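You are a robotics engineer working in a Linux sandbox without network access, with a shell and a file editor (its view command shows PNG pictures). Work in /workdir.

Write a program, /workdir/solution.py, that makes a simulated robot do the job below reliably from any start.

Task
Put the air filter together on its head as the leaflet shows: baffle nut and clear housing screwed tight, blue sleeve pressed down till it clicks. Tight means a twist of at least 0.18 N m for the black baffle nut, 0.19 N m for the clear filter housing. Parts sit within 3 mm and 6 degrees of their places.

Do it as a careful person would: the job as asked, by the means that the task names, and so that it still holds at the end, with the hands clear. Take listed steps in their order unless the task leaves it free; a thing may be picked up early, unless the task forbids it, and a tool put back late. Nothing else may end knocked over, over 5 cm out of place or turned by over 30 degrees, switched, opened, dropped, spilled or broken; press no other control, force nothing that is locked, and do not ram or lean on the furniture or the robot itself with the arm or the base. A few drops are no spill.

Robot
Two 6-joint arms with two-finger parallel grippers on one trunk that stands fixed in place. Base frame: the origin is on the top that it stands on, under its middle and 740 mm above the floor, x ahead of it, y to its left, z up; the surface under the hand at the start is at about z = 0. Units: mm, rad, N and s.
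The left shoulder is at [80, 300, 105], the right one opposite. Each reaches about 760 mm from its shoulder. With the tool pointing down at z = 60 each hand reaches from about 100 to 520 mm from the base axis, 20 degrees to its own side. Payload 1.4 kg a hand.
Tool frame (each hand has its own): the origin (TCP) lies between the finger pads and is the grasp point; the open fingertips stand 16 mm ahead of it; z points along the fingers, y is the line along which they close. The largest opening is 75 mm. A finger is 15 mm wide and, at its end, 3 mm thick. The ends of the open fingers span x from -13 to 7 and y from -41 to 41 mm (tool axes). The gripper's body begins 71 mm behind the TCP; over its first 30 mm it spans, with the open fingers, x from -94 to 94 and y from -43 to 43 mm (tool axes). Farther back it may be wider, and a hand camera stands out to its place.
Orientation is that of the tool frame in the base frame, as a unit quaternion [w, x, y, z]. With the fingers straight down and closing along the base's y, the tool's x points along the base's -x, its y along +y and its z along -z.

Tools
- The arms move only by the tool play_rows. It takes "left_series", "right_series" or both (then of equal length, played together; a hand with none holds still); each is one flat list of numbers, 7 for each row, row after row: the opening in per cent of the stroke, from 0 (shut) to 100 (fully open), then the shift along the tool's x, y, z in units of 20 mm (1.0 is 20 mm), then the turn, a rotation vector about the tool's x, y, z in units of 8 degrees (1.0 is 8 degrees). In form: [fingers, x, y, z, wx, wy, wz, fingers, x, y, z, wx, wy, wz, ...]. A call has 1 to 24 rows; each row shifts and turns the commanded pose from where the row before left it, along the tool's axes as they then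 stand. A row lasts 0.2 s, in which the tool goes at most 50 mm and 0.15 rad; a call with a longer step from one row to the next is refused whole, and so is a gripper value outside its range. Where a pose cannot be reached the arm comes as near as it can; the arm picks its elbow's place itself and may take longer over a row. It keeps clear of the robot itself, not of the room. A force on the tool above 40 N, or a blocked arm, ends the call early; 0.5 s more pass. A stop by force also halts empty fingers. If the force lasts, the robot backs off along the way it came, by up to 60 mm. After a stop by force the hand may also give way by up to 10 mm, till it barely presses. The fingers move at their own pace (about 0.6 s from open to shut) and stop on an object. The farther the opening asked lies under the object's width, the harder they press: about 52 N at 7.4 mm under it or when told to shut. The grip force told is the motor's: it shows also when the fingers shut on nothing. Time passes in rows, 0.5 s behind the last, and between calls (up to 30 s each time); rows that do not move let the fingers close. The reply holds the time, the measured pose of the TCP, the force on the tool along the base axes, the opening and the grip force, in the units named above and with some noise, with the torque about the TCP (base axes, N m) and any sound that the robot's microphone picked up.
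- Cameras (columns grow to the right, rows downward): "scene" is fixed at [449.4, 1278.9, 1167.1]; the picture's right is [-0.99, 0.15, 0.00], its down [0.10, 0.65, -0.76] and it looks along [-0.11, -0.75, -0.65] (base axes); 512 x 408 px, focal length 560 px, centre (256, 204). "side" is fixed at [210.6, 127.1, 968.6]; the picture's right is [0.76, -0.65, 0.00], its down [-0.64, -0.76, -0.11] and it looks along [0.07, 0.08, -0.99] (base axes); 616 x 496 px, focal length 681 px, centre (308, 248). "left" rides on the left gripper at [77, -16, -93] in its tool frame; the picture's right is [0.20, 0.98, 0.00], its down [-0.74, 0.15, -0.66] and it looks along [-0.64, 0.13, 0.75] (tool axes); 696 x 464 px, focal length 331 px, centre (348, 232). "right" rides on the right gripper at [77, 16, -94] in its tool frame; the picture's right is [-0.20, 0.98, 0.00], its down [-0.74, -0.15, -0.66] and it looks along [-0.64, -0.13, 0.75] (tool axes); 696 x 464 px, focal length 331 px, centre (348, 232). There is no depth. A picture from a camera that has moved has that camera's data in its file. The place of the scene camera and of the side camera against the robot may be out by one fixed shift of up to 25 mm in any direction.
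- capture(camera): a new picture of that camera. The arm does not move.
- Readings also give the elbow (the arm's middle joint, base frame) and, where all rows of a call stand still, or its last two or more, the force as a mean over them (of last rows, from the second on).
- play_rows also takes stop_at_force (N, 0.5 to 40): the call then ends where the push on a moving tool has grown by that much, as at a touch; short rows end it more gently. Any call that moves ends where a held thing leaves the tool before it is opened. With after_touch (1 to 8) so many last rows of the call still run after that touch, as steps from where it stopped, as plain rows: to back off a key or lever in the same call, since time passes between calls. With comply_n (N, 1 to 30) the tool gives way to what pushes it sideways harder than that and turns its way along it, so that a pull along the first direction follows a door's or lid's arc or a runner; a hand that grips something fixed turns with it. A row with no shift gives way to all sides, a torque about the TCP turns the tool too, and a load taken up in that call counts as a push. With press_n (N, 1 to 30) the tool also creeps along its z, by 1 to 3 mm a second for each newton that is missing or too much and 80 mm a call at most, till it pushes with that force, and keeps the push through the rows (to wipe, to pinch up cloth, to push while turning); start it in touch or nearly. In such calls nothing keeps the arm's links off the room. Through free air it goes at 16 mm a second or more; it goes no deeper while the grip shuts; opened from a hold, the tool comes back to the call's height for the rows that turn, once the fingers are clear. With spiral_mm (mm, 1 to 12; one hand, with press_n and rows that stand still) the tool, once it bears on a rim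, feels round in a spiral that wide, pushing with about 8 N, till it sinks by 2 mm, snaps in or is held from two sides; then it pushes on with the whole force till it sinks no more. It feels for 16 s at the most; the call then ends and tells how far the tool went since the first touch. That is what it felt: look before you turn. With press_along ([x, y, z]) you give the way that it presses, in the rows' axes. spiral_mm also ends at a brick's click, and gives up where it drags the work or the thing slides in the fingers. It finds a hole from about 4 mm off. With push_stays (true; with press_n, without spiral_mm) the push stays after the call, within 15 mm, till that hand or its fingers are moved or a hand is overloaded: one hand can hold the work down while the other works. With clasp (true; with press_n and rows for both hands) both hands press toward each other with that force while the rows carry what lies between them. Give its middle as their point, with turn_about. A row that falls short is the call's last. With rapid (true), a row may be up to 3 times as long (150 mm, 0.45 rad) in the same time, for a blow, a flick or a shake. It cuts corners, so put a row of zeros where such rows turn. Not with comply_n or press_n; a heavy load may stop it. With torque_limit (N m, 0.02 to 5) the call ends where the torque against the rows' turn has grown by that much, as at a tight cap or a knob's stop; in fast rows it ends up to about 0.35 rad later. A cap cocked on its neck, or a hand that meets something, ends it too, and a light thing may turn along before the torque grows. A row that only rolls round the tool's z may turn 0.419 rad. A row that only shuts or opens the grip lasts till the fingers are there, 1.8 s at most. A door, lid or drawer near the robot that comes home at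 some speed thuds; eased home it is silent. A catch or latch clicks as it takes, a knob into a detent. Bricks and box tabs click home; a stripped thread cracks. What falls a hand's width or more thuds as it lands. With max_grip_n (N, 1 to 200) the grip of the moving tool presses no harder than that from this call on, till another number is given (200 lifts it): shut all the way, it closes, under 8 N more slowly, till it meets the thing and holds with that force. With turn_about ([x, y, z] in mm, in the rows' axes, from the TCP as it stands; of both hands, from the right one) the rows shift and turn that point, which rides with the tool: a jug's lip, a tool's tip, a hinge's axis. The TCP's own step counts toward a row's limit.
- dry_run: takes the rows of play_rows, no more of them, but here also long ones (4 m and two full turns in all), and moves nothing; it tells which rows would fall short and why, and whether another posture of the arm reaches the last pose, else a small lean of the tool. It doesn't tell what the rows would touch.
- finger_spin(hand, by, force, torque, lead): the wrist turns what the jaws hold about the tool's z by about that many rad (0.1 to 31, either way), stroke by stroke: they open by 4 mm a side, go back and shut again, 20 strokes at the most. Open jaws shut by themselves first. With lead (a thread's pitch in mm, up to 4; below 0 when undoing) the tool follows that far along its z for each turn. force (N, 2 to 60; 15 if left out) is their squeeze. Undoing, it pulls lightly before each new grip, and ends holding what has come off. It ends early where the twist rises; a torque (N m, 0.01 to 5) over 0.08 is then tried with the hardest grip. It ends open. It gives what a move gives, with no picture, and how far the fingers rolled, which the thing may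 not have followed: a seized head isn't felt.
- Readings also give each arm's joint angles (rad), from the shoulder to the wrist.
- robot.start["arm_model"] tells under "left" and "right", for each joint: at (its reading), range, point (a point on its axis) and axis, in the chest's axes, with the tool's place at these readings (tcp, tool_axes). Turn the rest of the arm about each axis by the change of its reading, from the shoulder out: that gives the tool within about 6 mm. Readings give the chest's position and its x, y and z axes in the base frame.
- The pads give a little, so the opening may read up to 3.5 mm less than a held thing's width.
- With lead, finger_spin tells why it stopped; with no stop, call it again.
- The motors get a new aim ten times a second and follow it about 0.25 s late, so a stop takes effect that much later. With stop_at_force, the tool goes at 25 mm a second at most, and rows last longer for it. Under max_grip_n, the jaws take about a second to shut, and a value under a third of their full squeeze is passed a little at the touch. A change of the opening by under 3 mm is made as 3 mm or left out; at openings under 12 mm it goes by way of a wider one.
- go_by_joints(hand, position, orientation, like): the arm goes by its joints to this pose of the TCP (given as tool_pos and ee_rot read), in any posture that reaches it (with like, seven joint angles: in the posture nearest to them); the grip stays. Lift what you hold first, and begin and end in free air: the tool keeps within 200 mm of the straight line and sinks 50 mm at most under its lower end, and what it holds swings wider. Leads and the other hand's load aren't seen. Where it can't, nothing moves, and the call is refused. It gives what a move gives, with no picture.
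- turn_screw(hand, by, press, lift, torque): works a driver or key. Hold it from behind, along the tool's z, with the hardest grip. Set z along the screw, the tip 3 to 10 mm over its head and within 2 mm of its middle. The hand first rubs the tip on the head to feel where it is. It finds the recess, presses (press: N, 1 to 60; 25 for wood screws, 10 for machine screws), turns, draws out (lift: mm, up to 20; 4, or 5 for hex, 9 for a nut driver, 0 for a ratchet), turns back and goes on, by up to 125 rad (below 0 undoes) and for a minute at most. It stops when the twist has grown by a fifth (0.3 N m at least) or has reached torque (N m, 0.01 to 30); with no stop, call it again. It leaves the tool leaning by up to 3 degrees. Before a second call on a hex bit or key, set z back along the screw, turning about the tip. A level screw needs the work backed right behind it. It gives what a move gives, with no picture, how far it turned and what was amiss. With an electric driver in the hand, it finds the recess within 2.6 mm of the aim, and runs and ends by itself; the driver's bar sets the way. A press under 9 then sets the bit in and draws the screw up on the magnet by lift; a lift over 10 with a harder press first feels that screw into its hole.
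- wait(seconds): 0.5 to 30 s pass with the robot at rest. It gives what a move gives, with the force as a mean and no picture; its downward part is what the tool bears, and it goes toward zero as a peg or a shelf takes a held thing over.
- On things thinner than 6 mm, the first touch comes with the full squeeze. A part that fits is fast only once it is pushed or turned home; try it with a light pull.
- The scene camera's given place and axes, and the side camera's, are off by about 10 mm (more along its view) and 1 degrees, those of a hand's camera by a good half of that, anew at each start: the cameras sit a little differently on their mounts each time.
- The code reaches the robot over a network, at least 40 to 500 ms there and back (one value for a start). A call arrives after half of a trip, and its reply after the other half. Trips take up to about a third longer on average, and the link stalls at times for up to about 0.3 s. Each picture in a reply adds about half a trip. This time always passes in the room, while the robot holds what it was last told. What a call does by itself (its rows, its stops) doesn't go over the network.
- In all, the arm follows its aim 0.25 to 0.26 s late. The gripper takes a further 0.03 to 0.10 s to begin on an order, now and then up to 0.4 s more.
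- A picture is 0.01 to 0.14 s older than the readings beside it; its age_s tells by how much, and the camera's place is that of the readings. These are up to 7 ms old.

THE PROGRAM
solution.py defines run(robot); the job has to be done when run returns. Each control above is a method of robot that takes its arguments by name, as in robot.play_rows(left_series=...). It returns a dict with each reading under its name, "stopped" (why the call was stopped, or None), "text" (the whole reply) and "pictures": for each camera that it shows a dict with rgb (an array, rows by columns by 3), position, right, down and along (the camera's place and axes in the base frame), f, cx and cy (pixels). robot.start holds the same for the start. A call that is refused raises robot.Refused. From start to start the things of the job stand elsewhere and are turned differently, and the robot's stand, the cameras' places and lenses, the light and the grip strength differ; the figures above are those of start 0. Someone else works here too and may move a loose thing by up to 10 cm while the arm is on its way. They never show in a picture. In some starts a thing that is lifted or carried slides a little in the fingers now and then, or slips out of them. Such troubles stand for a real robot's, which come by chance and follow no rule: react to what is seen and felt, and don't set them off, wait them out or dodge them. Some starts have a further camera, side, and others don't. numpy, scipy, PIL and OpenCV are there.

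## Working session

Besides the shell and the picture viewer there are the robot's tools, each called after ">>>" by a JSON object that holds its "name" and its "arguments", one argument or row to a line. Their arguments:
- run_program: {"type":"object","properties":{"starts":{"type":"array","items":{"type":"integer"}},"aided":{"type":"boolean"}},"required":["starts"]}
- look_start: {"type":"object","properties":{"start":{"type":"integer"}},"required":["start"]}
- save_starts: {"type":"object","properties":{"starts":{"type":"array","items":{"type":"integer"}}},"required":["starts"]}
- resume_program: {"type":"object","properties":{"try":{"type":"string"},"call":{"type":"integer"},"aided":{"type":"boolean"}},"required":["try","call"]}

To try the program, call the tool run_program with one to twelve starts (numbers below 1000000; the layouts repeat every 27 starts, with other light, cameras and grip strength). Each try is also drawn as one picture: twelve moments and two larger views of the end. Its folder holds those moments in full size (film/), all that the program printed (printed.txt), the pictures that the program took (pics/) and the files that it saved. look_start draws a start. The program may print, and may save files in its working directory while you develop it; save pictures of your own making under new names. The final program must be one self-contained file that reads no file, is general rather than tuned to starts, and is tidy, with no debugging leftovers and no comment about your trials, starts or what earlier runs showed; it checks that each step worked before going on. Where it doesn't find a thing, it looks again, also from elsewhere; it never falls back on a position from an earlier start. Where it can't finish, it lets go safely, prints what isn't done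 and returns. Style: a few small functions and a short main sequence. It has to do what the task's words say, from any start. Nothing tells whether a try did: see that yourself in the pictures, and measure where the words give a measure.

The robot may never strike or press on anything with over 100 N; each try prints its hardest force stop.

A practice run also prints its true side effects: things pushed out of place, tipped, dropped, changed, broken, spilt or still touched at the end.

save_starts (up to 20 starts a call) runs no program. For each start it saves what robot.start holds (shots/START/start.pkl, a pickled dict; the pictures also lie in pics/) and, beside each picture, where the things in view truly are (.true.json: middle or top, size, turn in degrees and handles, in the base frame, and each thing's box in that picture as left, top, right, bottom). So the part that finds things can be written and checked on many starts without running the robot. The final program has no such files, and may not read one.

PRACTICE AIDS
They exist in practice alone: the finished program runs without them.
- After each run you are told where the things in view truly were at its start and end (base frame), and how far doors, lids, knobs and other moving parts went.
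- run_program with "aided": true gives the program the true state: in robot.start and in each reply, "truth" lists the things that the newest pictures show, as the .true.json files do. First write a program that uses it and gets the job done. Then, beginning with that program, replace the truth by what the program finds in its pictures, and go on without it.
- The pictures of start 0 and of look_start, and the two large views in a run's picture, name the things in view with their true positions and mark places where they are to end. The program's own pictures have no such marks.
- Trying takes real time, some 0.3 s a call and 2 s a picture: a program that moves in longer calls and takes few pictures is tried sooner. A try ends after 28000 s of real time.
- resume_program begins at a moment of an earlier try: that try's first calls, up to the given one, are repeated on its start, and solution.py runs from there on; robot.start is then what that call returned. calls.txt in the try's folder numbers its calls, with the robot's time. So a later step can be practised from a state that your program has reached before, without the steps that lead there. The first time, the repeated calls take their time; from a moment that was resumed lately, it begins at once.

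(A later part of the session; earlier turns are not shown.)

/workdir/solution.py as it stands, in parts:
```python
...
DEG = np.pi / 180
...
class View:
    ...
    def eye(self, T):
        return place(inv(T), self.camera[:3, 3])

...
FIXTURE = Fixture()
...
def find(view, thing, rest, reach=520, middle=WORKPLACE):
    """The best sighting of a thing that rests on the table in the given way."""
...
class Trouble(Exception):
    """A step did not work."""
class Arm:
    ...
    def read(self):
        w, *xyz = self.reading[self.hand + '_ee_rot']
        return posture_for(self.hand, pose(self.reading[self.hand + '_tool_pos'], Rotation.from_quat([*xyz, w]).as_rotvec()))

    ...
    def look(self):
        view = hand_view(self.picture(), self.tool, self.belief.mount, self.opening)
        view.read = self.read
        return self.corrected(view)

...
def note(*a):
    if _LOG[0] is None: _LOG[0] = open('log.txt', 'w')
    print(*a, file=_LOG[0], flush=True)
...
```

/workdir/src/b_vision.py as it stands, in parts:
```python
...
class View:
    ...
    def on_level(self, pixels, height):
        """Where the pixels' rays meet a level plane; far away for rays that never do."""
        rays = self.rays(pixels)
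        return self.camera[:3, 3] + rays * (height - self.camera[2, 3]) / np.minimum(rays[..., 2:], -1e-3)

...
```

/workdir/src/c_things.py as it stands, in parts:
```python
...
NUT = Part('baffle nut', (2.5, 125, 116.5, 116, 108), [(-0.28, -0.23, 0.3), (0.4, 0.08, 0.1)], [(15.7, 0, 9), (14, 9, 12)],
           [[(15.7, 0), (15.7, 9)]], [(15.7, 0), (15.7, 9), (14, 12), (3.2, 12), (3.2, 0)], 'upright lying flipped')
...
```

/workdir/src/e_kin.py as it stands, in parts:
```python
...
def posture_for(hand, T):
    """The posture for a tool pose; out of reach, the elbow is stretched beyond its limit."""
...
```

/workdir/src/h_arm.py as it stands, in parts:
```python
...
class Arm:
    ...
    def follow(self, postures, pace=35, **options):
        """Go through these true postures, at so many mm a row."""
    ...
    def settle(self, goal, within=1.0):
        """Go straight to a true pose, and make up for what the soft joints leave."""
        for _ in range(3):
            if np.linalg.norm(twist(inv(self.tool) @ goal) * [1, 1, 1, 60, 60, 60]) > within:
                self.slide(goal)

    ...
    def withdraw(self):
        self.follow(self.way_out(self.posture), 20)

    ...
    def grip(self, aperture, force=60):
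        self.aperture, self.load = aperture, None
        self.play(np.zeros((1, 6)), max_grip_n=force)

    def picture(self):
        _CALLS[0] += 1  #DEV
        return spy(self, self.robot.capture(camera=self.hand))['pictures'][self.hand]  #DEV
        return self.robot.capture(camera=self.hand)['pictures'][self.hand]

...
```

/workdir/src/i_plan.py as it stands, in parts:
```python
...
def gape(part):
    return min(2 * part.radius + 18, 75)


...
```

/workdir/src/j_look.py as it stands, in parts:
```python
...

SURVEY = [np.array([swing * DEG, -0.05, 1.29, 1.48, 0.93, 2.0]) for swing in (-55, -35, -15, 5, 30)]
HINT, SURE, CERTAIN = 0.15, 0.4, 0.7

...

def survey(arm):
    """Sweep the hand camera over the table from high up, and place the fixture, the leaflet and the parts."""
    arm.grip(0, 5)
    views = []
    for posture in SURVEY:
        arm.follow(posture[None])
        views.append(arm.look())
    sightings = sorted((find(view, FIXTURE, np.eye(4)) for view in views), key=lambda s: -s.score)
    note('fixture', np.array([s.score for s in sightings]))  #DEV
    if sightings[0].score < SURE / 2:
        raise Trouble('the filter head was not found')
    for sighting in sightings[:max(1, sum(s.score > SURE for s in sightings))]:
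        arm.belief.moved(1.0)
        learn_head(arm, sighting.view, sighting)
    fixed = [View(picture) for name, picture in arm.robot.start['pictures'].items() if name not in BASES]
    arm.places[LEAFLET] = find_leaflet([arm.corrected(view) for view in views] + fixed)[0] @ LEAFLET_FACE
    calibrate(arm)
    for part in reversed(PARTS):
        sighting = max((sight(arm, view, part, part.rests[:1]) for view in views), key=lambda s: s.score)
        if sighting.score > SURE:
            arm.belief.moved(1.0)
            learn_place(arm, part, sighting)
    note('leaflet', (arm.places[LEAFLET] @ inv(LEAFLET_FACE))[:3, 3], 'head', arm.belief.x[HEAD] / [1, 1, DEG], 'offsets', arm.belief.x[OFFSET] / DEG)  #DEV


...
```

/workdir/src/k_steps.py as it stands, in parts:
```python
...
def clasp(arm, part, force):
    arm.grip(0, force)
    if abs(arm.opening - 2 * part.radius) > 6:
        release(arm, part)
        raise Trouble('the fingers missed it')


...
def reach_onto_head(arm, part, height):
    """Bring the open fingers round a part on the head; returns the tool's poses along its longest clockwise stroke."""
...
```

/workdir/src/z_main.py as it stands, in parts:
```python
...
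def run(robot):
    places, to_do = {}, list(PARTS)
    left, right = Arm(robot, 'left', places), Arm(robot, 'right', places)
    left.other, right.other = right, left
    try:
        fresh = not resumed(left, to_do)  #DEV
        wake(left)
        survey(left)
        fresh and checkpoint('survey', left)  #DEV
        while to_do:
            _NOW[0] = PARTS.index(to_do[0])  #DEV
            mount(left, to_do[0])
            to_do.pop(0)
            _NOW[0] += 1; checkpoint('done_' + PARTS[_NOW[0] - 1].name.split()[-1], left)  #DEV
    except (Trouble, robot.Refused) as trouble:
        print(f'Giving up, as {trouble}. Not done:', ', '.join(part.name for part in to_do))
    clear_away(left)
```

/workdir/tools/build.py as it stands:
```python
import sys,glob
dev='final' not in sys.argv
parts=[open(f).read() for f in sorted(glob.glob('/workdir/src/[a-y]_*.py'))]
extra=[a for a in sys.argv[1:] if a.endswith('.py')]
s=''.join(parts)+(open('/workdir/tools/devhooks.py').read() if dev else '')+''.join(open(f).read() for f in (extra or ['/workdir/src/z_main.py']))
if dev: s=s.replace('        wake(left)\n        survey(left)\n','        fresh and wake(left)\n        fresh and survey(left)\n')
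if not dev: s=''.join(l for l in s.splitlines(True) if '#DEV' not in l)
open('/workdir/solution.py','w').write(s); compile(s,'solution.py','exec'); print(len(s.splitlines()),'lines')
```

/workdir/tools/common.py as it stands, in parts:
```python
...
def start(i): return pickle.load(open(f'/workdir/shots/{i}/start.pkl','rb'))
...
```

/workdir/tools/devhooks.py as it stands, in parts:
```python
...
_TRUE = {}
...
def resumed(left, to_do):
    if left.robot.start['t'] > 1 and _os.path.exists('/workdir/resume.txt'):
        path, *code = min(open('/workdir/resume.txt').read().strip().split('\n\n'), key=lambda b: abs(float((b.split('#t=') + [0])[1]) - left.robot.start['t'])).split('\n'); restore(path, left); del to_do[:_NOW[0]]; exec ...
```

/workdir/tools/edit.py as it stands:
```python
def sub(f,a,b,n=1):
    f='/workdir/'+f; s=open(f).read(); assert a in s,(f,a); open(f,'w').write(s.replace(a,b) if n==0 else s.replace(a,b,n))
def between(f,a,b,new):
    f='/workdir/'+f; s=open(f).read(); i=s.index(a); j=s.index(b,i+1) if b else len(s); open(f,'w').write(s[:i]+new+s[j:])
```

>>> {"name": "run_program", "arguments": {
  "starts": [290,291,292,293,294,295,297,298,299,300,301,302],
  "aided": true
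}}

```text
start 290: the program ran to its end; ended at 739 s after 362 calls; force stops 0; side effects: none; picture: runs/034_start290/film.png
truly, at the start (base frame, mm): white swirl ring middle [438.0, 271.0, 5.0], turned -169.0 degrees; bronze filter element middle [307.0, 224.0, 16.0], turned -49.0 degrees; black baffle nut middle [365.0, 343.0, 6.0], turned -22.0 degrees; clear filter housing middle [114.0, -23.0, 23.0], turned -26.0 degrees; blue guard sleeve middle [632.0, 185.0, 31.0], turned -31.0 degrees; filter leaflet middle [490.0, -79.0, 133.0], turned -136.0 degrees
truly, at the end (base frame, mm): white swirl ring middle [358.0, 158.0, 71.0], turned 164.0 degrees; bronze filter element middle [358.0, 158.0, 92.0], turned -74.0 degrees; black baffle nut middle [359.0, 158.0, 114.0], turned 138.0 degrees; clear filter housing middle [359.0, 158.0, 106.0], turned 78.0 degrees; blue guard sleeve middle [359.0, 158.0, 87.0], turned -45.0 degrees; filter leaflet middle [490.0, -79.0, 133.0], turned -136.0 degrees
filter element: it has been moved
filter element: it is no longer in its place

start 291: the program ran to its end; ended at 570 s after 317 calls; force stops 0; side effects: none; picture: runs/034_start291/film.png
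truly, at the start (base frame, mm): white swirl ring middle [125.0, 174.0, 5.0], turned 77.0 degrees; bronze filter element middle [105.0, 39.0, 16.0], turned -42.0 degrees; black baffle nut middle [247.0, 224.0, 6.0], turned -6.0 degrees; clear filter housing middle [269.0, -191.0, 23.0], turned 165.0 degrees; blue guard sleeve middle [364.0, 129.0, 31.0], turned 165.0 degrees; filter leaflet middle [549.0, 39.0, 133.0], turned -82.0 degrees; green pane middle [217.0, 675.0, 21.0], turned -90.0 degrees
truly, at the end (base frame, mm): white swirl ring middle [242.0, 65.0, 71.0], turned 56.0 degrees; bronze filter element middle [242.0, 65.0, 92.0], turned -60.0 degrees; black baffle nut middle [242.0, 65.0, 114.0], turned 164.0 degrees; clear filter housing middle [242.0, 65.0, 106.0], turned 106.0 degrees; blue guard sleeve middle [242.0, 65.0, 87.0], turned 147.0 degrees; filter leaflet middle [549.0, 39.0, 133.0], turned -82.0 degrees

start 292: the program ran to its end; ended at 663 s after 343 calls; force stops 0; side effects: none; picture: runs/034_start292/film.png
truly, at the start (base frame, mm): white swirl ring middle [460.0, 350.0, 5.0], turned -176.0 degrees; bronze filter element middle [86.0, 98.0, 16.0], turned -9.0 degrees; black baffle nut middle [525.0, 193.0, 6.0], turned 30.0 degrees; clear filter housing middle [284.0, -98.0, 23.0], turned 117.0 degrees; blue guard sleeve middle [409.0, 251.0, 31.0], turned -31.0 degrees; filter leaflet middle [540.0, -95.0, 133.0], turned -137.0 degrees; green pane middle [701.0, 536.0, 21.0], turned -135.0 degrees
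truly, at the end (base frame, mm): white swirl ring middle [287.0, 87.0, 71.0], turned 133.0 degrees; bronze filter element middle [287.0, 87.0, 92.0], turned 23.0 degrees; black baffle nut middle [288.0, 87.0, 114.0], turned -179.0 degrees; clear filter housing middle [288.0, 87.0, 106.0], turned 67.0 degrees; blue guard sleeve middle [288.0, 87.0, 87.0], turned -51.0 degrees; filter leaflet middle [540.0, -95.0, 133.0], turned -137.0 degrees
baffle nut: it has been moved
guard sleeve: it is no longer in its place

start 293: the program ran to its end; ended at 601 s after 335 calls; force stops 0; side effects: none; picture: runs/034_start293/film.png
truly, at the start (base frame, mm): white swirl ring middle [314.0, 346.0, 5.0], turned -107.0 degrees; bronze filter element middle [240.0, 124.0, 16.0], turned -26.0 degrees; black baffle nut middle [337.0, 484.0, 6.0], turned -147.0 degrees; clear filter housing middle [436.0, 146.0, 23.0], turned 169.0 degrees; blue guard sleeve middle [184.0, 214.0, 31.0], turned 43.0 degrees; filter leaflet middle [517.0, -24.0, 133.0], turned -136.0 degrees
truly, at the end (base frame, mm): white swirl ring middle [323.0, 193.0, 71.0], turned -146.0 degrees; bronze filter element middle [323.0, 193.0, 92.0], turned 55.0 degrees; black baffle nut middle [323.0, 193.0, 114.0], turned 61.0 degrees; clear filter housing middle [323.0, 193.0, 106.0], turned 130.0 degrees; blue guard sleeve middle [323.0, 193.0, 87.0], turned 17.0 degrees; filter leaflet middle [517.0, -24.0, 133.0], turned -136.0 degrees
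baffle nut: it has been moved
baffle nut: it is no longer in its place

start 294: the program ran to its end; ended at 702 s after 352 calls; force stops 0; side effects: none; picture: runs/034_start294/film.png
truly, at the start (base frame, mm): white swirl ring middle [257.0, 58.0, 5.0], turned -101.0 degrees; bronze filter element middle [244.0, -68.0, 16.0], turned -126.0 degrees; black baffle nut middle [554.0, 223.0, 6.0], turned -142.0 degrees; clear filter housing middle [489.0, 82.0, 23.0], turned 22.0 degrees; blue guard sleeve middle [479.0, 272.0, 31.0], turned -166.0 degrees; filter leaflet middle [540.0, -58.0, 133.0], turned -136.0 degrees
truly, at the end (base frame, mm): white swirl ring middle [358.0, 158.0, 71.0], turned -81.0 degrees; bronze filter element middle [358.0, 158.0, 92.0], turned -81.0 degrees; black baffle nut middle [359.0, 158.0, 114.0], turned 39.0 degrees; clear filter housing middle [359.0, 158.0, 106.0], turned 87.0 degrees; blue guard sleeve middle [359.0, 158.0, 87.0], turned 166.0 degrees; filter leaflet middle [540.0, -58.0, 133.0], turned -136.0 degrees
filter housing: it stands elsewhere

start 295: the program ran to its end; ended at 547 s after 321 calls; force stops 0; side effects: none; picture: runs/034_start295/film.png
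truly, at the start (base frame, mm): white swirl ring middle [208.0, 89.0, 5.0], turned 164.0 degrees; bronze filter element middle [155.0, -91.0, 16.0], turned -125.0 degrees; black baffle nut middle [494.0, 197.0, 6.0], turned -76.0 degrees; clear filter housing middle [293.0, 26.0, 23.0], turned -152.0 degrees; blue guard sleeve middle [430.0, 383.0, 31.0], turned -41.0 degrees; filter leaflet middle [496.0, -59.0, 133.0], turned -128.0 degrees
truly, at the end (base frame, mm): white swirl ring middle [358.0, 158.0, 71.0], turned -164.0 degrees; bronze filter element middle [358.0, 158.0, 92.0], turned -68.0 degrees; black baffle nut middle [359.0, 158.0, 114.0], turned 122.0 degrees; clear filter housing middle [359.0, 158.0, 106.0], turned 1.0 degrees; blue guard sleeve middle [359.0, 158.0, 87.0], turned -80.0 degrees; filter leaflet middle [496.0, -59.0, 133.0], turned -128.0 degrees

start 297: the program ran to its end; ended at 583 s after 315 calls; force stops 0; side effects: none; picture: runs/034_start297/film.png
truly, at the start (base frame, mm): white swirl ring middle [380.0, 115.0, 5.0], turned 38.0 degrees; bronze filter element middle [316.0, 58.0, 16.0], turned -77.0 degrees; black baffle nut middle [367.0, 257.0, 6.0], turned -124.0 degrees; clear filter housing middle [206.0, -4.0, 23.0], turned 88.0 degrees; blue guard sleeve middle [154.0, 212.0, 31.0], turned 130.0 degrees; filter leaflet middle [473.0, -26.0, 133.0], turned -140.0 degrees; green pane middle [666.0, 571.0, 21.0], turned -135.0 degrees
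truly, at the end (base frame, mm): white swirl ring middle [252.0, 123.0, 71.0], turned 35.0 degrees; bronze filter element middle [252.0, 123.0, 92.0], turned -92.0 degrees; black baffle nut middle [252.0, 122.0, 114.0], turned 49.0 degrees; clear filter housing middle [252.0, 122.0, 106.0], turned 104.0 degrees; blue guard sleeve middle [252.0, 122.0, 87.0], turned 104.0 degrees; filter leaflet middle [473.0, -26.0, 133.0], turned -140.0 degrees

start 298: the program ran to its end; ended at 626 s after 353 calls; force stops 0; side effects: none; picture: runs/034_start298/film.png
truly, at the start (base frame, mm): white swirl ring middle [243.0, -1.0, 5.0], turned -14.0 degrees; bronze filter element middle [287.0, 235.0, 16.0], turned 0.0 degrees; black baffle nut middle [392.0, 68.0, 6.0], turned 62.0 degrees; clear filter housing middle [379.0, -158.0, 23.0], turned 74.0 degrees; blue guard sleeve middle [115.0, 80.0, 31.0], turned -169.0 degrees; filter leaflet middle [567.0, -15.0, 133.0], turned -84.0 degrees
truly, at the end (base frame, mm): white swirl ring middle [292.0, 115.0, 71.0], turned 4.0 degrees; bronze filter element middle [292.0, 115.0, 92.0], turned -31.0 degrees; black baffle nut middle [292.0, 115.0, 114.0], turned -131.0 degrees; clear filter housing middle [292.0, 115.0, 106.0], turned 108.0 degrees; blue guard sleeve middle [292.0, 115.0, 87.0], turned -152.0 degrees; filter leaflet middle [567.0, -15.0, 133.0], turned -84.0 degrees

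start 299: the program ran to its end; ended at 558 s after 340 calls; force stops 0; side effects: none; picture: runs/034_start299/film.png
truly, at the start (base frame, mm): white swirl ring middle [237.0, 203.0, 5.0], turned -84.0 degrees; bronze filter element middle [173.0, 161.0, 16.0], turned 62.0 degrees; black baffle nut middle [381.0, 247.0, 6.0], turned 5.0 degrees; clear filter housing middle [238.0, -44.0, 23.0], turned 152.0 degrees; blue guard sleeve middle [616.0, 246.0, 31.0], turned -116.0 degrees; filter leaflet middle [479.0, -101.0, 133.0], turned -142.0 degrees; green pane middle [737.0, 571.0, 21.0], turned -135.0 degrees
truly, at the end (base frame, mm): white swirl ring middle [323.0, 123.0, 71.0], turned -99.0 degrees; bronze filter element middle [323.0, 122.0, 92.0], turned 47.0 degrees; black baffle nut middle [323.0, 122.0, 114.0], turned 180.0 degrees; clear filter housing middle [323.0, 122.0, 106.0], turned 55.0 degrees; blue guard sleeve middle [323.0, 122.0, 87.0], turned -154.0 degrees; filter leaflet middle [479.0, -101.0, 133.0], turned -142.0 degrees

start 300: the program ran to its end; ended at 647 s after 346 calls; force stops 0; side effects: none; picture: runs/034_start300/film.png
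truly, at the start (base frame, mm): white swirl ring middle [560.0, 381.0, 5.0], turned 166.0 degrees; bronze filter element middle [255.0, -129.0, 16.0], turned 67.0 degrees; black baffle nut middle [236.0, 301.0, 6.0], turned 148.0 degrees; clear filter housing middle [234.0, 169.0, 23.0], turned 154.0 degrees; blue guard sleeve middle [400.0, 44.0, 31.0], turned 19.0 degrees; filter leaflet middle [619.0, -14.0, 133.0], turned -143.0 degrees
truly, at the end (base frame, mm): white swirl ring middle [358.0, 158.0, 71.0], turned 127.0 degrees; bronze filter element middle [359.0, 157.0, 92.0], turned -16.0 degrees; black baffle nut middle [359.0, 158.0, 114.0], turned -65.0 degrees; clear filter housing middle [359.0, 158.0, 106.0], turned 69.0 degrees; blue guard sleeve middle [359.0, 158.0, 87.0], turned 28.0 degrees; filter leaflet middle [619.0, -14.0, 133.0], turned -143.0 degrees
filter element: it has been moved
filter element: it is no longer in its place

start 301: the program ran to its end; ended at 654 s after 323 calls; force stops 0; side effects: none; picture: runs/034_start301/film.png
truly, at the start (base frame, mm): white swirl ring middle [198.0, 98.0, 5.0], turned 122.0 degrees; bronze filter element middle [430.0, 59.0, 16.0], turned -104.0 degrees; black baffle nut middle [555.0, 453.0, 6.0], turned -112.0 degrees; clear filter housing middle [194.0, -35.0, 23.0], turned -14.0 degrees; blue guard sleeve middle [247.0, 217.0, 31.0], turned 134.0 degrees; filter leaflet middle [584.0, -23.0, 133.0], turned -133.0 degrees
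truly, at the end (base frame, mm): white swirl ring middle [359.0, 158.0, 71.0], turned 153.0 degrees; bronze filter element middle [359.0, 158.0, 92.0], turned -100.0 degrees; black baffle nut middle [359.0, 158.0, 114.0], turned 49.0 degrees; clear filter housing middle [359.0, 158.0, 106.0], turned 71.0 degrees; blue guard sleeve middle [359.0, 158.0, 87.0], turned 104.0 degrees; filter leaflet middle [584.0, -23.0, 133.0], turned -133.0 degrees

start 302: the program ran to its end; ended at 614 s after 321 calls; force stops 0; side effects: none; picture: runs/034_start302/film.png
truly, at the start (base frame, mm): white swirl ring middle [352.0, -72.0, 5.0], turned -132.0 degrees; bronze filter element middle [60.0, -63.0, 16.0], turned -178.0 degrees; black baffle nut middle [243.0, 160.0, 6.0], turned -31.0 degrees; clear filter housing middle [264.0, -113.0, 23.0], turned -54.0 degrees; blue guard sleeve middle [358.0, 182.0, 31.0], turned -86.0 degrees; filter leaflet middle [529.0, -112.0, 133.0], turned -133.0 degrees; green pane middle [666.0, 501.0, 21.0], turned -135.0 degrees; white pane middle [725.0, 560.0, 21.0], turned -135.0 degrees
truly, at the end (base frame, mm): white swirl ring middle [253.0, 52.0, 71.0], turned -171.0 degrees; bronze filter element middle [253.0, 52.0, 92.0], turned 23.0 degrees; black baffle nut middle [252.0, 52.0, 114.0], turned 180.0 degrees; clear filter housing middle [252.0, 52.0, 106.0], turned -113.0 degrees; blue guard sleeve middle [252.0, 52.0, 87.0], turned -113.0 degrees; filter leaflet middle [529.0, -112.0, 133.0], turned -133.0 degrees
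```

```bash
cd /workdir; for d in runs/034_start29[0-5]; do echo $d; grep -E "torque_limit=0.3|snap|click|crack" $d/log.txt | sed -E 's/ +/ /g' | cut -c1-260; done
```

```text
runs/034_start290
#194 t=419 l play_r24 torque_limit=0.3 [357.8 166.4 126.8] F 4.1 -1.9 2.1 M 0.06 0.01 -0.08 op 30.7 60.2 stopped in row 6 (left hand): the torque grew by the amount asked; the commanded pose is now the measured one {'stopped in row 6 (left hand)': 'the torque 
#295 t=634 l play_r24 torque_limit=0.3 [357.6 163.7 118.8] F -0.6 -0.2 -0.4 M 0.05 -0.06 -0.05 op 45.5 60.0 stopped in row 6 (left hand): the torque grew by the amount asked; the commanded pose is now the measured one {'stopped in row 6 (left hand)': 'the torq
#356 t=722 l play_r4 press_n=20 [356.7 163.4 112.7] F 2.9 -1.8 19.9 M 0.16 0.06 0.02 op 53.6 60.2 {'heard': 'snap'}
runs/034_start291
#172 t=341 l play_r24 torque_limit=0.3 [235. 57.5 126.9] F 0.1 -0.4 0.0 M -0.13 -0.42 0.02 op 29.4 55.8 stopped in row 5 (left hand): the torque grew by the amount asked; the commanded pose is now the measured one {'stopped in row 5 (left hand)': 'the torque g
#253 t=504 l play_r24 torque_limit=0.3 [233.2 54.9 119.1] F -1.2 0.1 0.3 M -0.32 -0.47 0.03 op 45.4 55.1 stopped in row 6 (left hand): the torque grew by the amount asked; the commanded pose is now the measured one {'stopped in row 6 (left hand)': 'the torque 
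#311 t=562 l play_r4 press_n=20 [232.5 57.8 112.3] F 0.0 -0.3 15.7 M -0.04 0.04 -0.07 op 53.4 55.7 {'heard': 'snap'}
runs/034_start292
#192 t=404 l play_r24 torque_limit=0.3 [283.8 87.5 127.3] F -0.3 -0.3 -0.3 M 0.13 0.18 -0.04 op 30.8 56.5 stopped in row 9 (left hand): the torque grew by the amount asked; the commanded pose is now the measured one {'stopped in row 9 (left hand)': 'the torque
#271 t=569 l play_r24 torque_limit=0.3 [283.5 87.1 118.9] F 2.7 -2.4 2.3 M 0.24 0.21 -0.24 op 45.8 57.0 stopped in row 4 (left hand): the torque grew by the amount asked; the commanded pose is now the measured one {'stopped in row 4 (left hand)': 'the torque g
#337 t=654 l play_r4 press_n=20 [283.5 86. 111.8] F 5.0 -4.1 19.9 M 0.23 0.17 0.02 op 53.8 56.8 {'heard': 'snap'}
runs/034_start293
#195 t=371 l play_r24 torque_limit=0.3 [313.2 195.8 127.3] F 3.7 -0.3 2.9 M 0.03 0.24 -0.18 op 29.4 50.1 stopped in row 6 (left hand): the torque grew by the amount asked; the commanded pose is now the measured one {'stopped in row 6 (left hand)': 'the torque 
#276 t=539 l play_r24 torque_limit=0.3 [313.8 192.8 119.8] F 3.1 0.0 1.7 M 0.04 -0.15 -0.16 op 46.1 49.8 stopped in row 7 (left hand): the torque grew by the amount asked; the commanded pose is now the measured one {'stopped in row 7 (left hand)': 'the torque 
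#329 t=594 l play_r4 press_n=20 [313.2 193.8 112.1] F 3.3 -1.3 21.3 M 0.09 0.19 0.06 op 53.5 49.4 {'heard': 'snap'}
runs/034_start294
#179 t=394 l play_r24 torque_limit=0.3 [340.8 155.9 127. ] F -0.8 -1.3 1.2 M 0.03 0.19 -0.06 op 30.4 57.2 stopped in row 6 (left hand): the torque grew by the amount asked; the commanded pose is now the measured one {'stopped in row 6 (left hand)': 'the torque
#286 t=615 l play_r24 torque_limit=0.3 [341.3 154.6 119.7] F 2.4 -1.5 2.2 M 0.03 0.02 -0.05 op 45.9 57.6 stopped in row 10 (left hand): the torque grew by the amount asked; the commanded pose is now the measured one {'stopped in row 10 (left hand)': 'the torqu
#346 t=692 l play_r4 press_n=20 [340.6 155.6 111.9] F 0.7 -0.2 18.2 M 0.14 0.2 0.06 op 53.8 57.7 {'heard': 'snap'}
runs/034_start295
#177 t=334 l play_r24 torque_limit=0.3 [349.7 159.7 127.4] F 3.0 -0.6 1.6 M -0.19 -0.1 -0.07 op 29.4 57.9 stopped in row 5 (left hand): the torque grew by the amount asked; the commanded pose is now the measured one {'stopped in row 5 (left hand)': 'the torque
#255 t=484 l play_r24 torque_limit=0.3 [348.6 155.9 119.9] F 3.4 -1.5 3.0 M 0.16 0.41 -0.11 op 45.5 58.3 stopped in row 11 (left hand): the torque grew by the amount asked; the commanded pose is now the measured one {'stopped in row 11 (left hand)': 'the torqu
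#315 t=540 l play_r4 press_n=20 [347.7 158.4 110.5] F 3.4 -2.1 19.0 M 0.28 0.38 -0.01 op 52.9 57.7 {'heard': 'snap'}
```

```bash
cd /workdir; cat runs/034_start290/printed.txt | head; tail -5 runs/034_start290/calls.txt | cut -c1-300; python3 - <<'EOF'
import pickle
d=pickle.load(open('/workdir/shots/0/start.pkl','rb'))
print(d.keys())
EOF
ls shots/0/pics; head -c 1500 shots/0/pics/*scene.true.json
```

```text
filter element: it has been moved
filter element: it is no longer in its place
358 725.2 s play_rows
359 726.9 s play_rows
360 731.8 s play_rows
361 732.2 s capture
362 738.4 s play_rows
dict_keys(['stopped', 'text', 't', 'left_tool_pos', 'left_ee_rot', 'left_force', 'left_moment', 'left_opening', 'left_finger_force', 'left_joint angles', 'left_elbow', 'right_tool_pos', 'right_ee_rot', 'right_force', 'right_moment', 'right_opening', 'right_finger_force', 'right_joint angles', 'right_elbow', 'chest position', 'chest axes', 'pictures', 'arm_model'])
000_left.json
000_left.png
000_left.true.json
000_right.json
000_right.png
000_right.true.json
000_scene.json
000_scene.png
000_scene.true.json
000_side.json
000_side.png
000_side.true.json
{"time_s": 0.0, "things": [{"name": "white swirl ring", "centre": [380.0, 115.0, 5.0], "size": [34.0, 32.0, 10.0], "yaw": 38.0, "tilt": 0, "foot_top_z": [0.0, 10.0], "box": [215, 225, 222, 235]}, {"name": "bronze filter element", "centre": [316.0, 58.0, 16.0], "size": [26.0, 25.0, 32.0], "yaw": -77.0, "tilt": 0, "foot_top_z": [0.0, 32.0], "box": [231, 211, 240, 219]}, {"name": "black baffle nut", "centre": [367.0, 257.0, 6.0], "size": [32.0, 30.0, 12.0], "yaw": -124.0, "tilt": 0, "foot_top_z": [0.0, 12.0], "box": [220, 260, 232, 271]}, {"name": "clear filter housing", "centre": [206.0, -4.0, 23.0], "size": [47.0, 46.0, 100.0], "yaw":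 88.0, "tilt": 90, "foot_top_z": [0.0, 46.0], "box": [251, 185, 285, 202]}, {"name": "blue guard sleeve", "centre": [154.0, 212.0, 31.0], "size": [55.0, 54.0, 62.0], "yaw": 130.0, "tilt": 0, "foot_top_z": [0.0, 62.0], "box": [289, 224, 310, 254]}, {"name": "filter leaflet", "centre": [473.0, -25.0, 133.0], "size": [420.0, 193.0, 265.0], "yaw": -140.0, "tilt": 0, "foot_top_z": [0.0, 265.0], "box": [100, 97, 249, 255]}, {"name": "green pane", "centre": [666.0, 571.0, 21.0], "size": [54.0, 135.0, 5.0], "yaw": -135.0, "tilt": 0, "foot_top_z": [18.0, 23.0], "box": [82, 355, 141, 405]}]}
```

```bash
cd /workdir; for s in 293 295 290; do grep -A1 -B1 "CHECKPOINT done_nut" runs/034_start$s/log.txt | cut -c1-100; n=$(grep "CHECKPOINT done_nut" runs/034_start$s/log.txt | awk '{print $4}'); sed -n "${n}p" runs/034_start$s/calls.txt;  grep -E "^$n " runs/034_start$s/calls.txt; done
```

```text
INSPECT baffle nut 0.87 [ -0.78  -0.03 109.54  -0.01  -1.81  -0.  ]
CHECKPOINT done_nut call 200
PLAN filter housing -3.1 tilt -55 
200 376.6 s capture
200 376.6 s capture
INSPECT baffle nut 0.83 [ -0.6    0.18 109.65   0.01  -1.49  -0.  ]
CHECKPOINT done_nut call 182
PLAN filter housing -2.8 tilt -45 
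182 338.5 s capture
182 338.5 s capture
INSPECT baffle nut 0.72 [ -0.07   0.27 108.47   0.39  -0.73   0.  ]
CHECKPOINT done_nut call 199
PLAN filter housing -8.0 tilt 103 [[ -0.41   0.91   0.  ]
199 426.1 s capture
199 426.1 s capture
```

```bash
cd /workdir; python3 - <<'EOF'
blocks=[]
for s,t in ((293,377),(295,338),(290,426)):
    blocks.append(f"""/workdir/runs/034_start{s}/ck_done_nut.pkl
del to_do[:] #t={t}
stroke = reach_onto_head(left, NUT, NUT.seat + 1)
left.follow(posture_for('left', stroke[1:12]), 42); left.settle(stroke[11], 2)
for tq in (0.1, 0.14, 0.18, 0.22, 0.26, 0.3, 0.35, 0.4):
    clasp(left, NUT, 60); left.picture(); y0 = _TRUE['black baffle nut']['yaw']
    st = left.follow(posture_for('left', stroke[10:6:-1]), 3, torque_limit=tq)
    left.picture(); print('UNDO', tq, 'yaw', y0, _TRUE['black baffle nut']['yaw'], 'M', left.reading['left_moment'], (st or 'not stopped')[:60])
    left.grip(gape(NUT)); left.settle(stroke[11], 2)
left.withdraw()""")
open('resume.txt','w').write('\n\n'.join(blocks))
EOF
sed -i "s/float((b.split('#t=') + \[0\])\[1\])/float((b.split('#t=') + ['0'])[1].split()[0])/" tools/devhooks.py; python3 tools/build.py
```

```text
1569 lines
```

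>>> {"name": "resume_program", "arguments": {
  "try": "034_start293",
  "call": 200,
  "aided": true
}}

```text
start 293: the program ran to its end; ended at 517 s after 67 calls; force stops 0; side effects: none; picture: runs/035_start293/film.png
truly, at the start (base frame, mm): white swirl ring middle [314.0, 346.0, 5.0], turned -107.0 degrees; bronze filter element middle [240.0, 124.0, 16.0], turned -26.0 degrees; black baffle nut middle [337.0, 484.0, 6.0], turned -147.0 degrees; clear filter housing middle [436.0, 146.0, 23.0], turned 169.0 degrees; blue guard sleeve middle [184.0, 214.0, 31.0], turned 43.0 degrees; filter leaflet middle [517.0, -24.0, 133.0], turned -136.0 degrees
truly, at the end (base frame, mm): white swirl ring middle [323.0, 193.0, 71.0], turned -146.0 degrees; bronze filter element middle [323.0, 193.0, 92.0], turned 56.0 degrees; black baffle nut middle [323.0, 193.0, 114.0], turned -117.0 degrees; clear filter housing middle [436.0, 146.0, 23.0], turned 169.0 degrees; blue guard sleeve middle [184.0, 214.0, 31.0], turned 43.0 degrees; filter leaflet middle [517.0, -24.0, 133.0], turned -136.0 degrees
UNDO 0.1 yaw 61.0 61.0 M [0.15, -0.05, -0.02] stopped in row 4 (left hand): the torque grew by the amount 
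UNDO 0.14 yaw 61.0 61.0 M [0.1, -0.08, -0.02] stopped in row 3 (left hand): the torque grew by the amount 
UNDO 0.18 yaw 61.0 61.0 M [0.11, -0.1, -0.05] stopped in row 3 (left hand): the torque grew by the amount 
UNDO 0.22 yaw 61.0 62.0 M [0.14, -0.1, -0.01] stopped in row 4 (left hand): the torque grew by the amount 
UNDO 0.26 yaw 62.0 106.0 M [-0.31, -0.15, -0.08] not stopped
UNDO 0.3 yaw 107.0 156.0 M [-0.29, -0.17, -0.1] not stopped
UNDO 0.35 yaw 156.0 -160.0 M [0.05, -0.13, -0.07] not stopped
UNDO 0.4 yaw -160.0 -117.0 M [-0.02, 0.11, -0.08] not stopped
```

>>> {"name": "resume_program", "arguments": {
  "try": "034_start295",
  "call": 182,
  "aided": true
}}

```text
start 295: the program ran to its end; ended at 472 s after 66 calls; force stops 0; side effects: none; picture: runs/036_start295/film.png
truly, at the start (base frame, mm): white swirl ring middle [208.0, 89.0, 5.0], turned 164.0 degrees; bronze filter element middle [155.0, -91.0, 16.0], turned -125.0 degrees; black baffle nut middle [494.0, 197.0, 6.0], turned -76.0 degrees; clear filter housing middle [293.0, 26.0, 23.0], turned -152.0 degrees; blue guard sleeve middle [430.0, 383.0, 31.0], turned -41.0 degrees; filter leaflet middle [496.0, -59.0, 133.0], turned -128.0 degrees
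truly, at the end (base frame, mm): white swirl ring middle [358.0, 158.0, 71.0], turned -164.0 degrees; bronze filter element middle [358.0, 158.0, 92.0], turned -68.0 degrees; black baffle nut middle [359.0, 158.0, 114.0], turned -54.0 degrees; clear filter housing middle [293.0, 26.0, 23.0], turned -152.0 degrees; blue guard sleeve middle [430.0, 383.0, 31.0], turned -41.0 degrees; filter leaflet middle [496.0, -59.0, 133.0], turned -128.0 degrees
UNDO 0.1 yaw 122.0 122.0 M [-0.01, 0.05, 0.03] stopped in row 4 (left hand): the torque grew by the amount 
UNDO 0.14 yaw 122.0 122.0 M [-0.04, 0.01, -0.02] stopped in row 4 (left hand): the torque grew by the amount 
UNDO 0.18 yaw 122.0 122.0 M [0.12, -0.16, -0.01] stopped in row 4 (left hand): the torque grew by the amount 
UNDO 0.22 yaw 122.0 122.0 M [0.08, -0.01, -0.03] stopped in row 4 (left hand): the torque grew by the amount 
UNDO 0.26 yaw 122.0 168.0 M [-0.14, 0.37, -0.1] not stopped
UNDO 0.3 yaw 168.0 -145.0 M [-0.15, -0.22, -0.11] not stopped
UNDO 0.35 yaw -145.0 -100.0 M [0.27, -0.07, -0.09] not stopped
UNDO 0.4 yaw -100.0 -54.0 M [-0.12, 0.0, -0.09] not stopped
```

```bash
cd /workdir; mv resume.txt old/resume_nut.txt; grep -h "^fixture" runs/02[5-9]*/log.txt runs/03[0-4]*/log.txt | awk '{gsub(/[\[\]]/,""); print $2, $3}' | sort -n | head -8; grep -h "^mount" runs/02[5-9]*/log.txt runs/03[0-4]*/log.txt | awk '{gsub(/[\[\]]/,""); m=$2; if($3>m)m=$3; if($4>m)m=$4; print m}' | sort -n | head -5; grep -h TROUBLE runs/02[5-8]*/log.txt runs/034*/log.txt | cut -d' ' -f4- | sort | uniq -c | sort -rn; python3 -m pyflakes --version; python3 -c "import pylint" ; python3 -c "import pycodestyle"
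```

```text
0.43 0.42
0.6 0.51
0.62 0.53
0.63 0.51
0.66 0.59
0.66 0.61
0.67 0.67
0.68 0.64
0.64
0.68
0.72
0.75
0.77
     11 it is no longer in its place
      8 it has been moved
      5 it did not go on
      2 it stands elsewhere
      2 it slipped out of the fingers
      1 the hand met something
      1 the arm was stopped on its way
python3.13: No module named pyflakes
Traceback (most recent call last):
  File "<string>", line 1, in <module>
    import pylint
ModuleNotFoundError: No module named 'pylint'
Traceback (most recent call last):
  File "<string>", line 1, in <module>
    import pycodestyle
ModuleNotFoundError: No module named 'pycodestyle'
```

```bash
cd /workdir; python3 - <<'EOF'
exec(open('/workdir/tools/edit.py').read())
f='src/j_look.py'
sub(f,"""SURVEY = [np.array([swing * DEG, -0.05, 1.29, 1.48, 0.93, 2.0]) for swing in (-55, -35, -15, 5, 30)]
""","""LOOKOUT, SWEEPS = (-0.05, 1.29, 1.48, 0.93, 2.0), ((-55, -35, -15, 5, 30), (17, -5, -25, -45))
""")
between(f,"def survey(arm):","    for sighting in sightings[:max(1",'''def sweep(arm):
    """Views of the table from high up, more of them if the fixture is not clear, and its sightings, the best first."""
    arm.grip(0, 5)
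    views, sightings = [], []
    for swings in SWEEPS:
        for swing in swings:
            arm.follow(np.array([[swing * DEG, *LOOKOUT]]))
            views.append(arm.look())
            sightings.append(find(views[-1], FIXTURE, np.eye(4)))
        sightings.sort(key=lambda s: -s.score)
        note('fixture', np.array([s.score for s in sightings]))  #DEV
        if sightings[0].score > SURE:
            break
    if sightings[0].score < SURE / 2:
        raise Trouble('the filter head was not found')
    return views, sightings


def survey(arm):
    """Place the fixture, the leaflet and the parts."""
    views, sightings = sweep(arm)
''')
f='src/z_main.py'
sub(f,"""    except (Trouble, robot.Refused) as trouble:
        print(f'Giving up""","""    except Exception as trouble:
        print(f'Giving up""")
EOF
python3 tools/build.py final; python3 - <<'EOF'
import ast,re,collections
src=open('/workdir/solution.py').read()
tree=ast.parse(src)
names=collections.Counter(n.id for n in ast.walk(tree) if isinstance(n,ast.Name) and isinstance(n.ctx,ast.Load))
attrs=collections.Counter(n.attr for n in ast.walk(tree) if isinstance(n,ast.Attribute) and isinstance(n.ctx,ast.Load))
for n in ast.walk(tree):
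    if isinstance(n,(ast.FunctionDef,ast.ClassDef)) and not names[n.name] and not attrs[n.name]: print('unused def',n.name)
    if isinstance(n,ast.Name) and isinstance(n.ctx,ast.Store) and not names[n.id] and not attrs[n.id]: print('unused name',n.id,n.lineno)
    if isinstance(n,ast.Attribute) and isinstance(n.ctx,ast.Store) and not attrs[n.attr]: print('unused attr',n.attr,n.lineno)
for fn in ast.walk(tree):
    if isinstance(fn,ast.FunctionDef):
        loads={n.id for n in ast.walk(fn) if isinstance(n,ast.Name) and isinstance(n.ctx,ast.Load)}
        for a in fn.args.args:
            if a.arg not in loads and a.arg!='self': print('unused arg',fn.name,a.arg)
        for n in ast.walk(fn):
            if isinstance(n,ast.Name) and isinstance(n.ctx,ast.Store) and n.id not in loads and n.id!='_': print('unused local',fn.name,n.id)
import builtins
stored={n.id for n in ast.walk(tree) if isinstance(n,ast.Name) and isinstance(n.ctx,ast.Store)}|{n.name for n in ast.walk(tree) if isinstance(n,(ast.FunctionDef,ast.ClassDef,ast.ExceptHandler))}|{a.arg for n in ast.walk(tree) if isinstance(n,ast.arguments) for a in n.args+[x for x in (n.kwarg,n.vararg) if x]}
print('undefined',[n for n in names if n not in stored and not hasattr(builtins,n)])
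print('longest lines',sorted(((len(l),i+1) for i,l in enumerate(src.splitlines())),reverse=True)[:12])
print('longest functions',sorted(((n.end_lineno-n.lineno+1,n.name) for n in ast.walk(tree) if isinstance(n,ast.FunctionDef)),reverse=True)[:8])
print(sum(isinstance(n,ast.FunctionDef) for n in ast.walk(tree)),'functions', sum(len(l)>120 for l in src.splitlines()),'lines over 120')
EOF
```

```text
1486 lines
unused def run
unused def __init__
unused def on_level
unused def __init__
unused def __init__
unused def __init__
unused def __init__
unused name _ 458
unused name _ 1306
unused name _ 1334
unused name _ 1444
unused name _ 834
unused name _ 789
unused name _ 789
unused name _ 1417
undefined ['namedtuple', 'np', 'functools', 'copy', 'itertools', 'cv2', 'Rotation']
longest lines [(143, 902), (140, 298), (134, 597), (133, 1337), (133, 606), (132, 1125), (131, 437), (129, 1310), (127, 673), (127, 613), (127, 310), (126, 1417)]
longest functions [(27, 'route'), (25, 'insert'), (24, 'pick'), (22, 'mount'), (22, 'fit'), (21, 'measure'), (19, 'plan_drag'), (19, 'best_fit')]
153 functions 32 lines over 120
```

```bash
cd /workdir; python3 - <<'EOF'
exec(open('/workdir/tools/edit.py').read())
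between('src/b_vision.py',"    def on_level(","    def eye(","")
EOF
awk 'length>120 && !/#DEV/ {print FILENAME":"FNR": "$0}' src/*.py
```

```text
src/a_geom.py:48:     return np.asarray(points, float) @ np.swapaxes(T[..., :3, :3], -1, -2) + (T[..., None, :3, 3] if T.ndim > 2 else T[:3, 3])
src/b_vision.py:164:         return Fit(prior @ twisted(x), inv(firmness), (weight * (np.abs(miss - slopes @ step) < 0.9)).sum() / seen, seen)
src/c_things.py:31:         rims = [circle(r - 4, z, 12)[:, 0] for r, low, high in self.solids if r > 4 for z in np.linspace(low + 4, high - 4, 2 + high // 30)]
src/c_things.py:39: NUT = Part('baffle nut', (2.5, 125, 116.5, 116, 108), [(-0.28, -0.23, 0.3), (0.4, 0.08, 0.1)], [(15.7, 0, 9), (14, 9, 12)],
src/c_things.py:43:                [[(23.4, 0), (23.4, 77), (19.5, 81.5), (13, 86), (6, 88)], [(6.3, 88), (6.3, 93.4)], [(3.1, 93.4), (3.1, 100)]],
src/d_find.py:41:     inner = np.maximum(*(view.sample(likeness, (at - depth * normal)[seen]) for depth in (1.5, wall if thing is HOUSING else 1.5)))
src/d_find.py:96:     """A sighting of the nut that rests at about T, or there end for end: its bore tells, whose place the chamfer shifts."""
src/e_kin.py:43:     lift = np.arctan2(out, up) - np.arccos(np.clip((UPPER_ARM ** 2 + far ** 2 - FOREARM ** 2) / (2 * UPPER_ARM * far), -1, 1))
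src/e_kin.py:58: FINGER_BALLS = np.array([(-3, 1.5, 14, 2), (5, 1.5, 14, 2), (-14, 2, 2, 2), (4, 3, 0, 3), (-8, 4, -12, 4), (-26, 4, -12, 3),
src/e_kin.py:61: HAND_BALLS = np.vstack([balls(grid((-79, -55, -31, -7), (-29, 0, 29), [-86]), 17), balls(grid([-44], [0], (-120, -155)), 34),
src/e_kin.py:63: LINK_BALLS = [balls(grid([0], [0], np.linspace(90, UPPER_ARM, 5)), 40), balls(grid([0], [0], np.linspace(0, FOREARM, 7)), 36),
src/e_kin.py:75:     sides = [[np.abs(points[..., k] - (low[k] + high[k]) / 2) - (high[k] - low[k]) / 2 for k in range(3)] for low, high in body.boxes]
src/e_kin.py:76:     sides += [[radial - r, np.abs(points[..., 2] - (low + high) / 2) - (high - low) / 2] for r, low, high in body.solids]
src/e_kin.py:84:     return [grid(*zip(*box)) for box in body.boxes] + [np.vstack([circle(r, z, 10)[:, 0] for z in ends]) for r, *ends in body.solids]
src/e_kin.py:91: ARM_HAND = Body((((-96, -64, -100), (10, 64, 16)), ((-140, -45, -270), (-5, 45, -100)), ((-5, -36, -135), (105, 36, -88))), ())
src/f_route.py:20:     """The corners of a short way that keeps this much room, or near its ends as much as they leave; and its shortfall."""
src/g_belief.py:5: OFFSET, SAG, PLAY, MOUNTING, HEAD, TARGET, HELD = (slice(*ends) for ends in itertools.pairwise((0, 6, 10, 16, 22, 25, 28, 34)))
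src/g_belief.py:16:         self.reset(OFFSET, np.array([0, -0.5, 1.3, -0.5, 0, 0]) * DEG, np.diag(np.array([0.05, 0.6, 1, 2, 2, 2]) * DEG) ** 2)
src/h_arm.py:20:         return posture_for(self.hand, pose(self.reading[self.hand + '_tool_pos'], Rotation.from_quat([*xyz, w]).as_rotvec()))
src/h_arm.py:120:         return {'press_n': abs(force), 'press_along': unit((inv(tool_at(self.hand, self.read)) @ lower)[:3, 3]).tolist()}
src/i_plan.py:21:         hold, pad = np.where(np.cos(tilt) < 0, part.height - part.hold, part.hold), (1 + 5 * np.sin(tilt) * np.sign(np.cos(tilt))) * X + 16 * Z
src/i_plan.py:62:     return merits(arm, part, np.stack([tools_at(spun(raised(arm.places[FIXTURE], z), turn), grasps) for z, turn in stops], 2))
src/i_plan.py:78:     spots = on_table(points + np.outer(RANDOM.uniform(0, 2 * np.pi, 300), Z))[room > 35 + max(part.radius, part.height / 2)]
src/i_plan.py:92:         best = max(best, first._replace(merit=first.merit + best_move(arm, there, head).merit), key=lambda move: move.merit)
src/i_plan.py:105:     hooks = pose(turn=RANDOM.uniform((-1, -0.7, 0), (0.5, 0.7, 0), (600, 3))) @ spun(DOWN, RANDOM.choice(4, 600) * np.pi / 2)
src/j_look.py:127:     points = [near] + sorted(grid((170, 350, 530), (-220, -40, 140, 320, 500), [0]), key=lambda point: np.linalg.norm(point - near))
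src/j_look.py:136:                 alike = sorted((seen for there, seen in hints if np.linalg.norm(there - middle) < 25), key=lambda s: -s.score)
src/j_look.py:149:         learn_place(arm, part, right_way_round(look_aslant(arm, part.last_seen, sighting.pose[:3, 2]), arm.places[part]))
src/j_look.py:186:     if firm < 0.8 and slid.measure(view, arm.load, HELD) > firm + 0.08 and slid.x[HELD][:3] @ arm.where(HELD)[2, :3] < 5:
src/k_steps.py:131:         if np.linalg.norm((stance(arm) - arm.load.entry * Z) * [1, 1, 0.3]) < 1.5 and angle(arm.where(HELD)[:3, 2], Z) < 2 * DEG:
src/k_steps.py:158:             arm.follow(posture_for(arm.hand, pose(-unit(miss * [1, 1, 0]) * 3 * SHARES[:, None]) @ arm.tool), 0.7, **arm.pressing(2))
src/k_steps.py:241:     tight = any(turn_once(arm, part, stroke, 25, 35, 0.12) and turn_once(arm, part, stroke, 60, 12, TIGHT) for _ in range(20))
```

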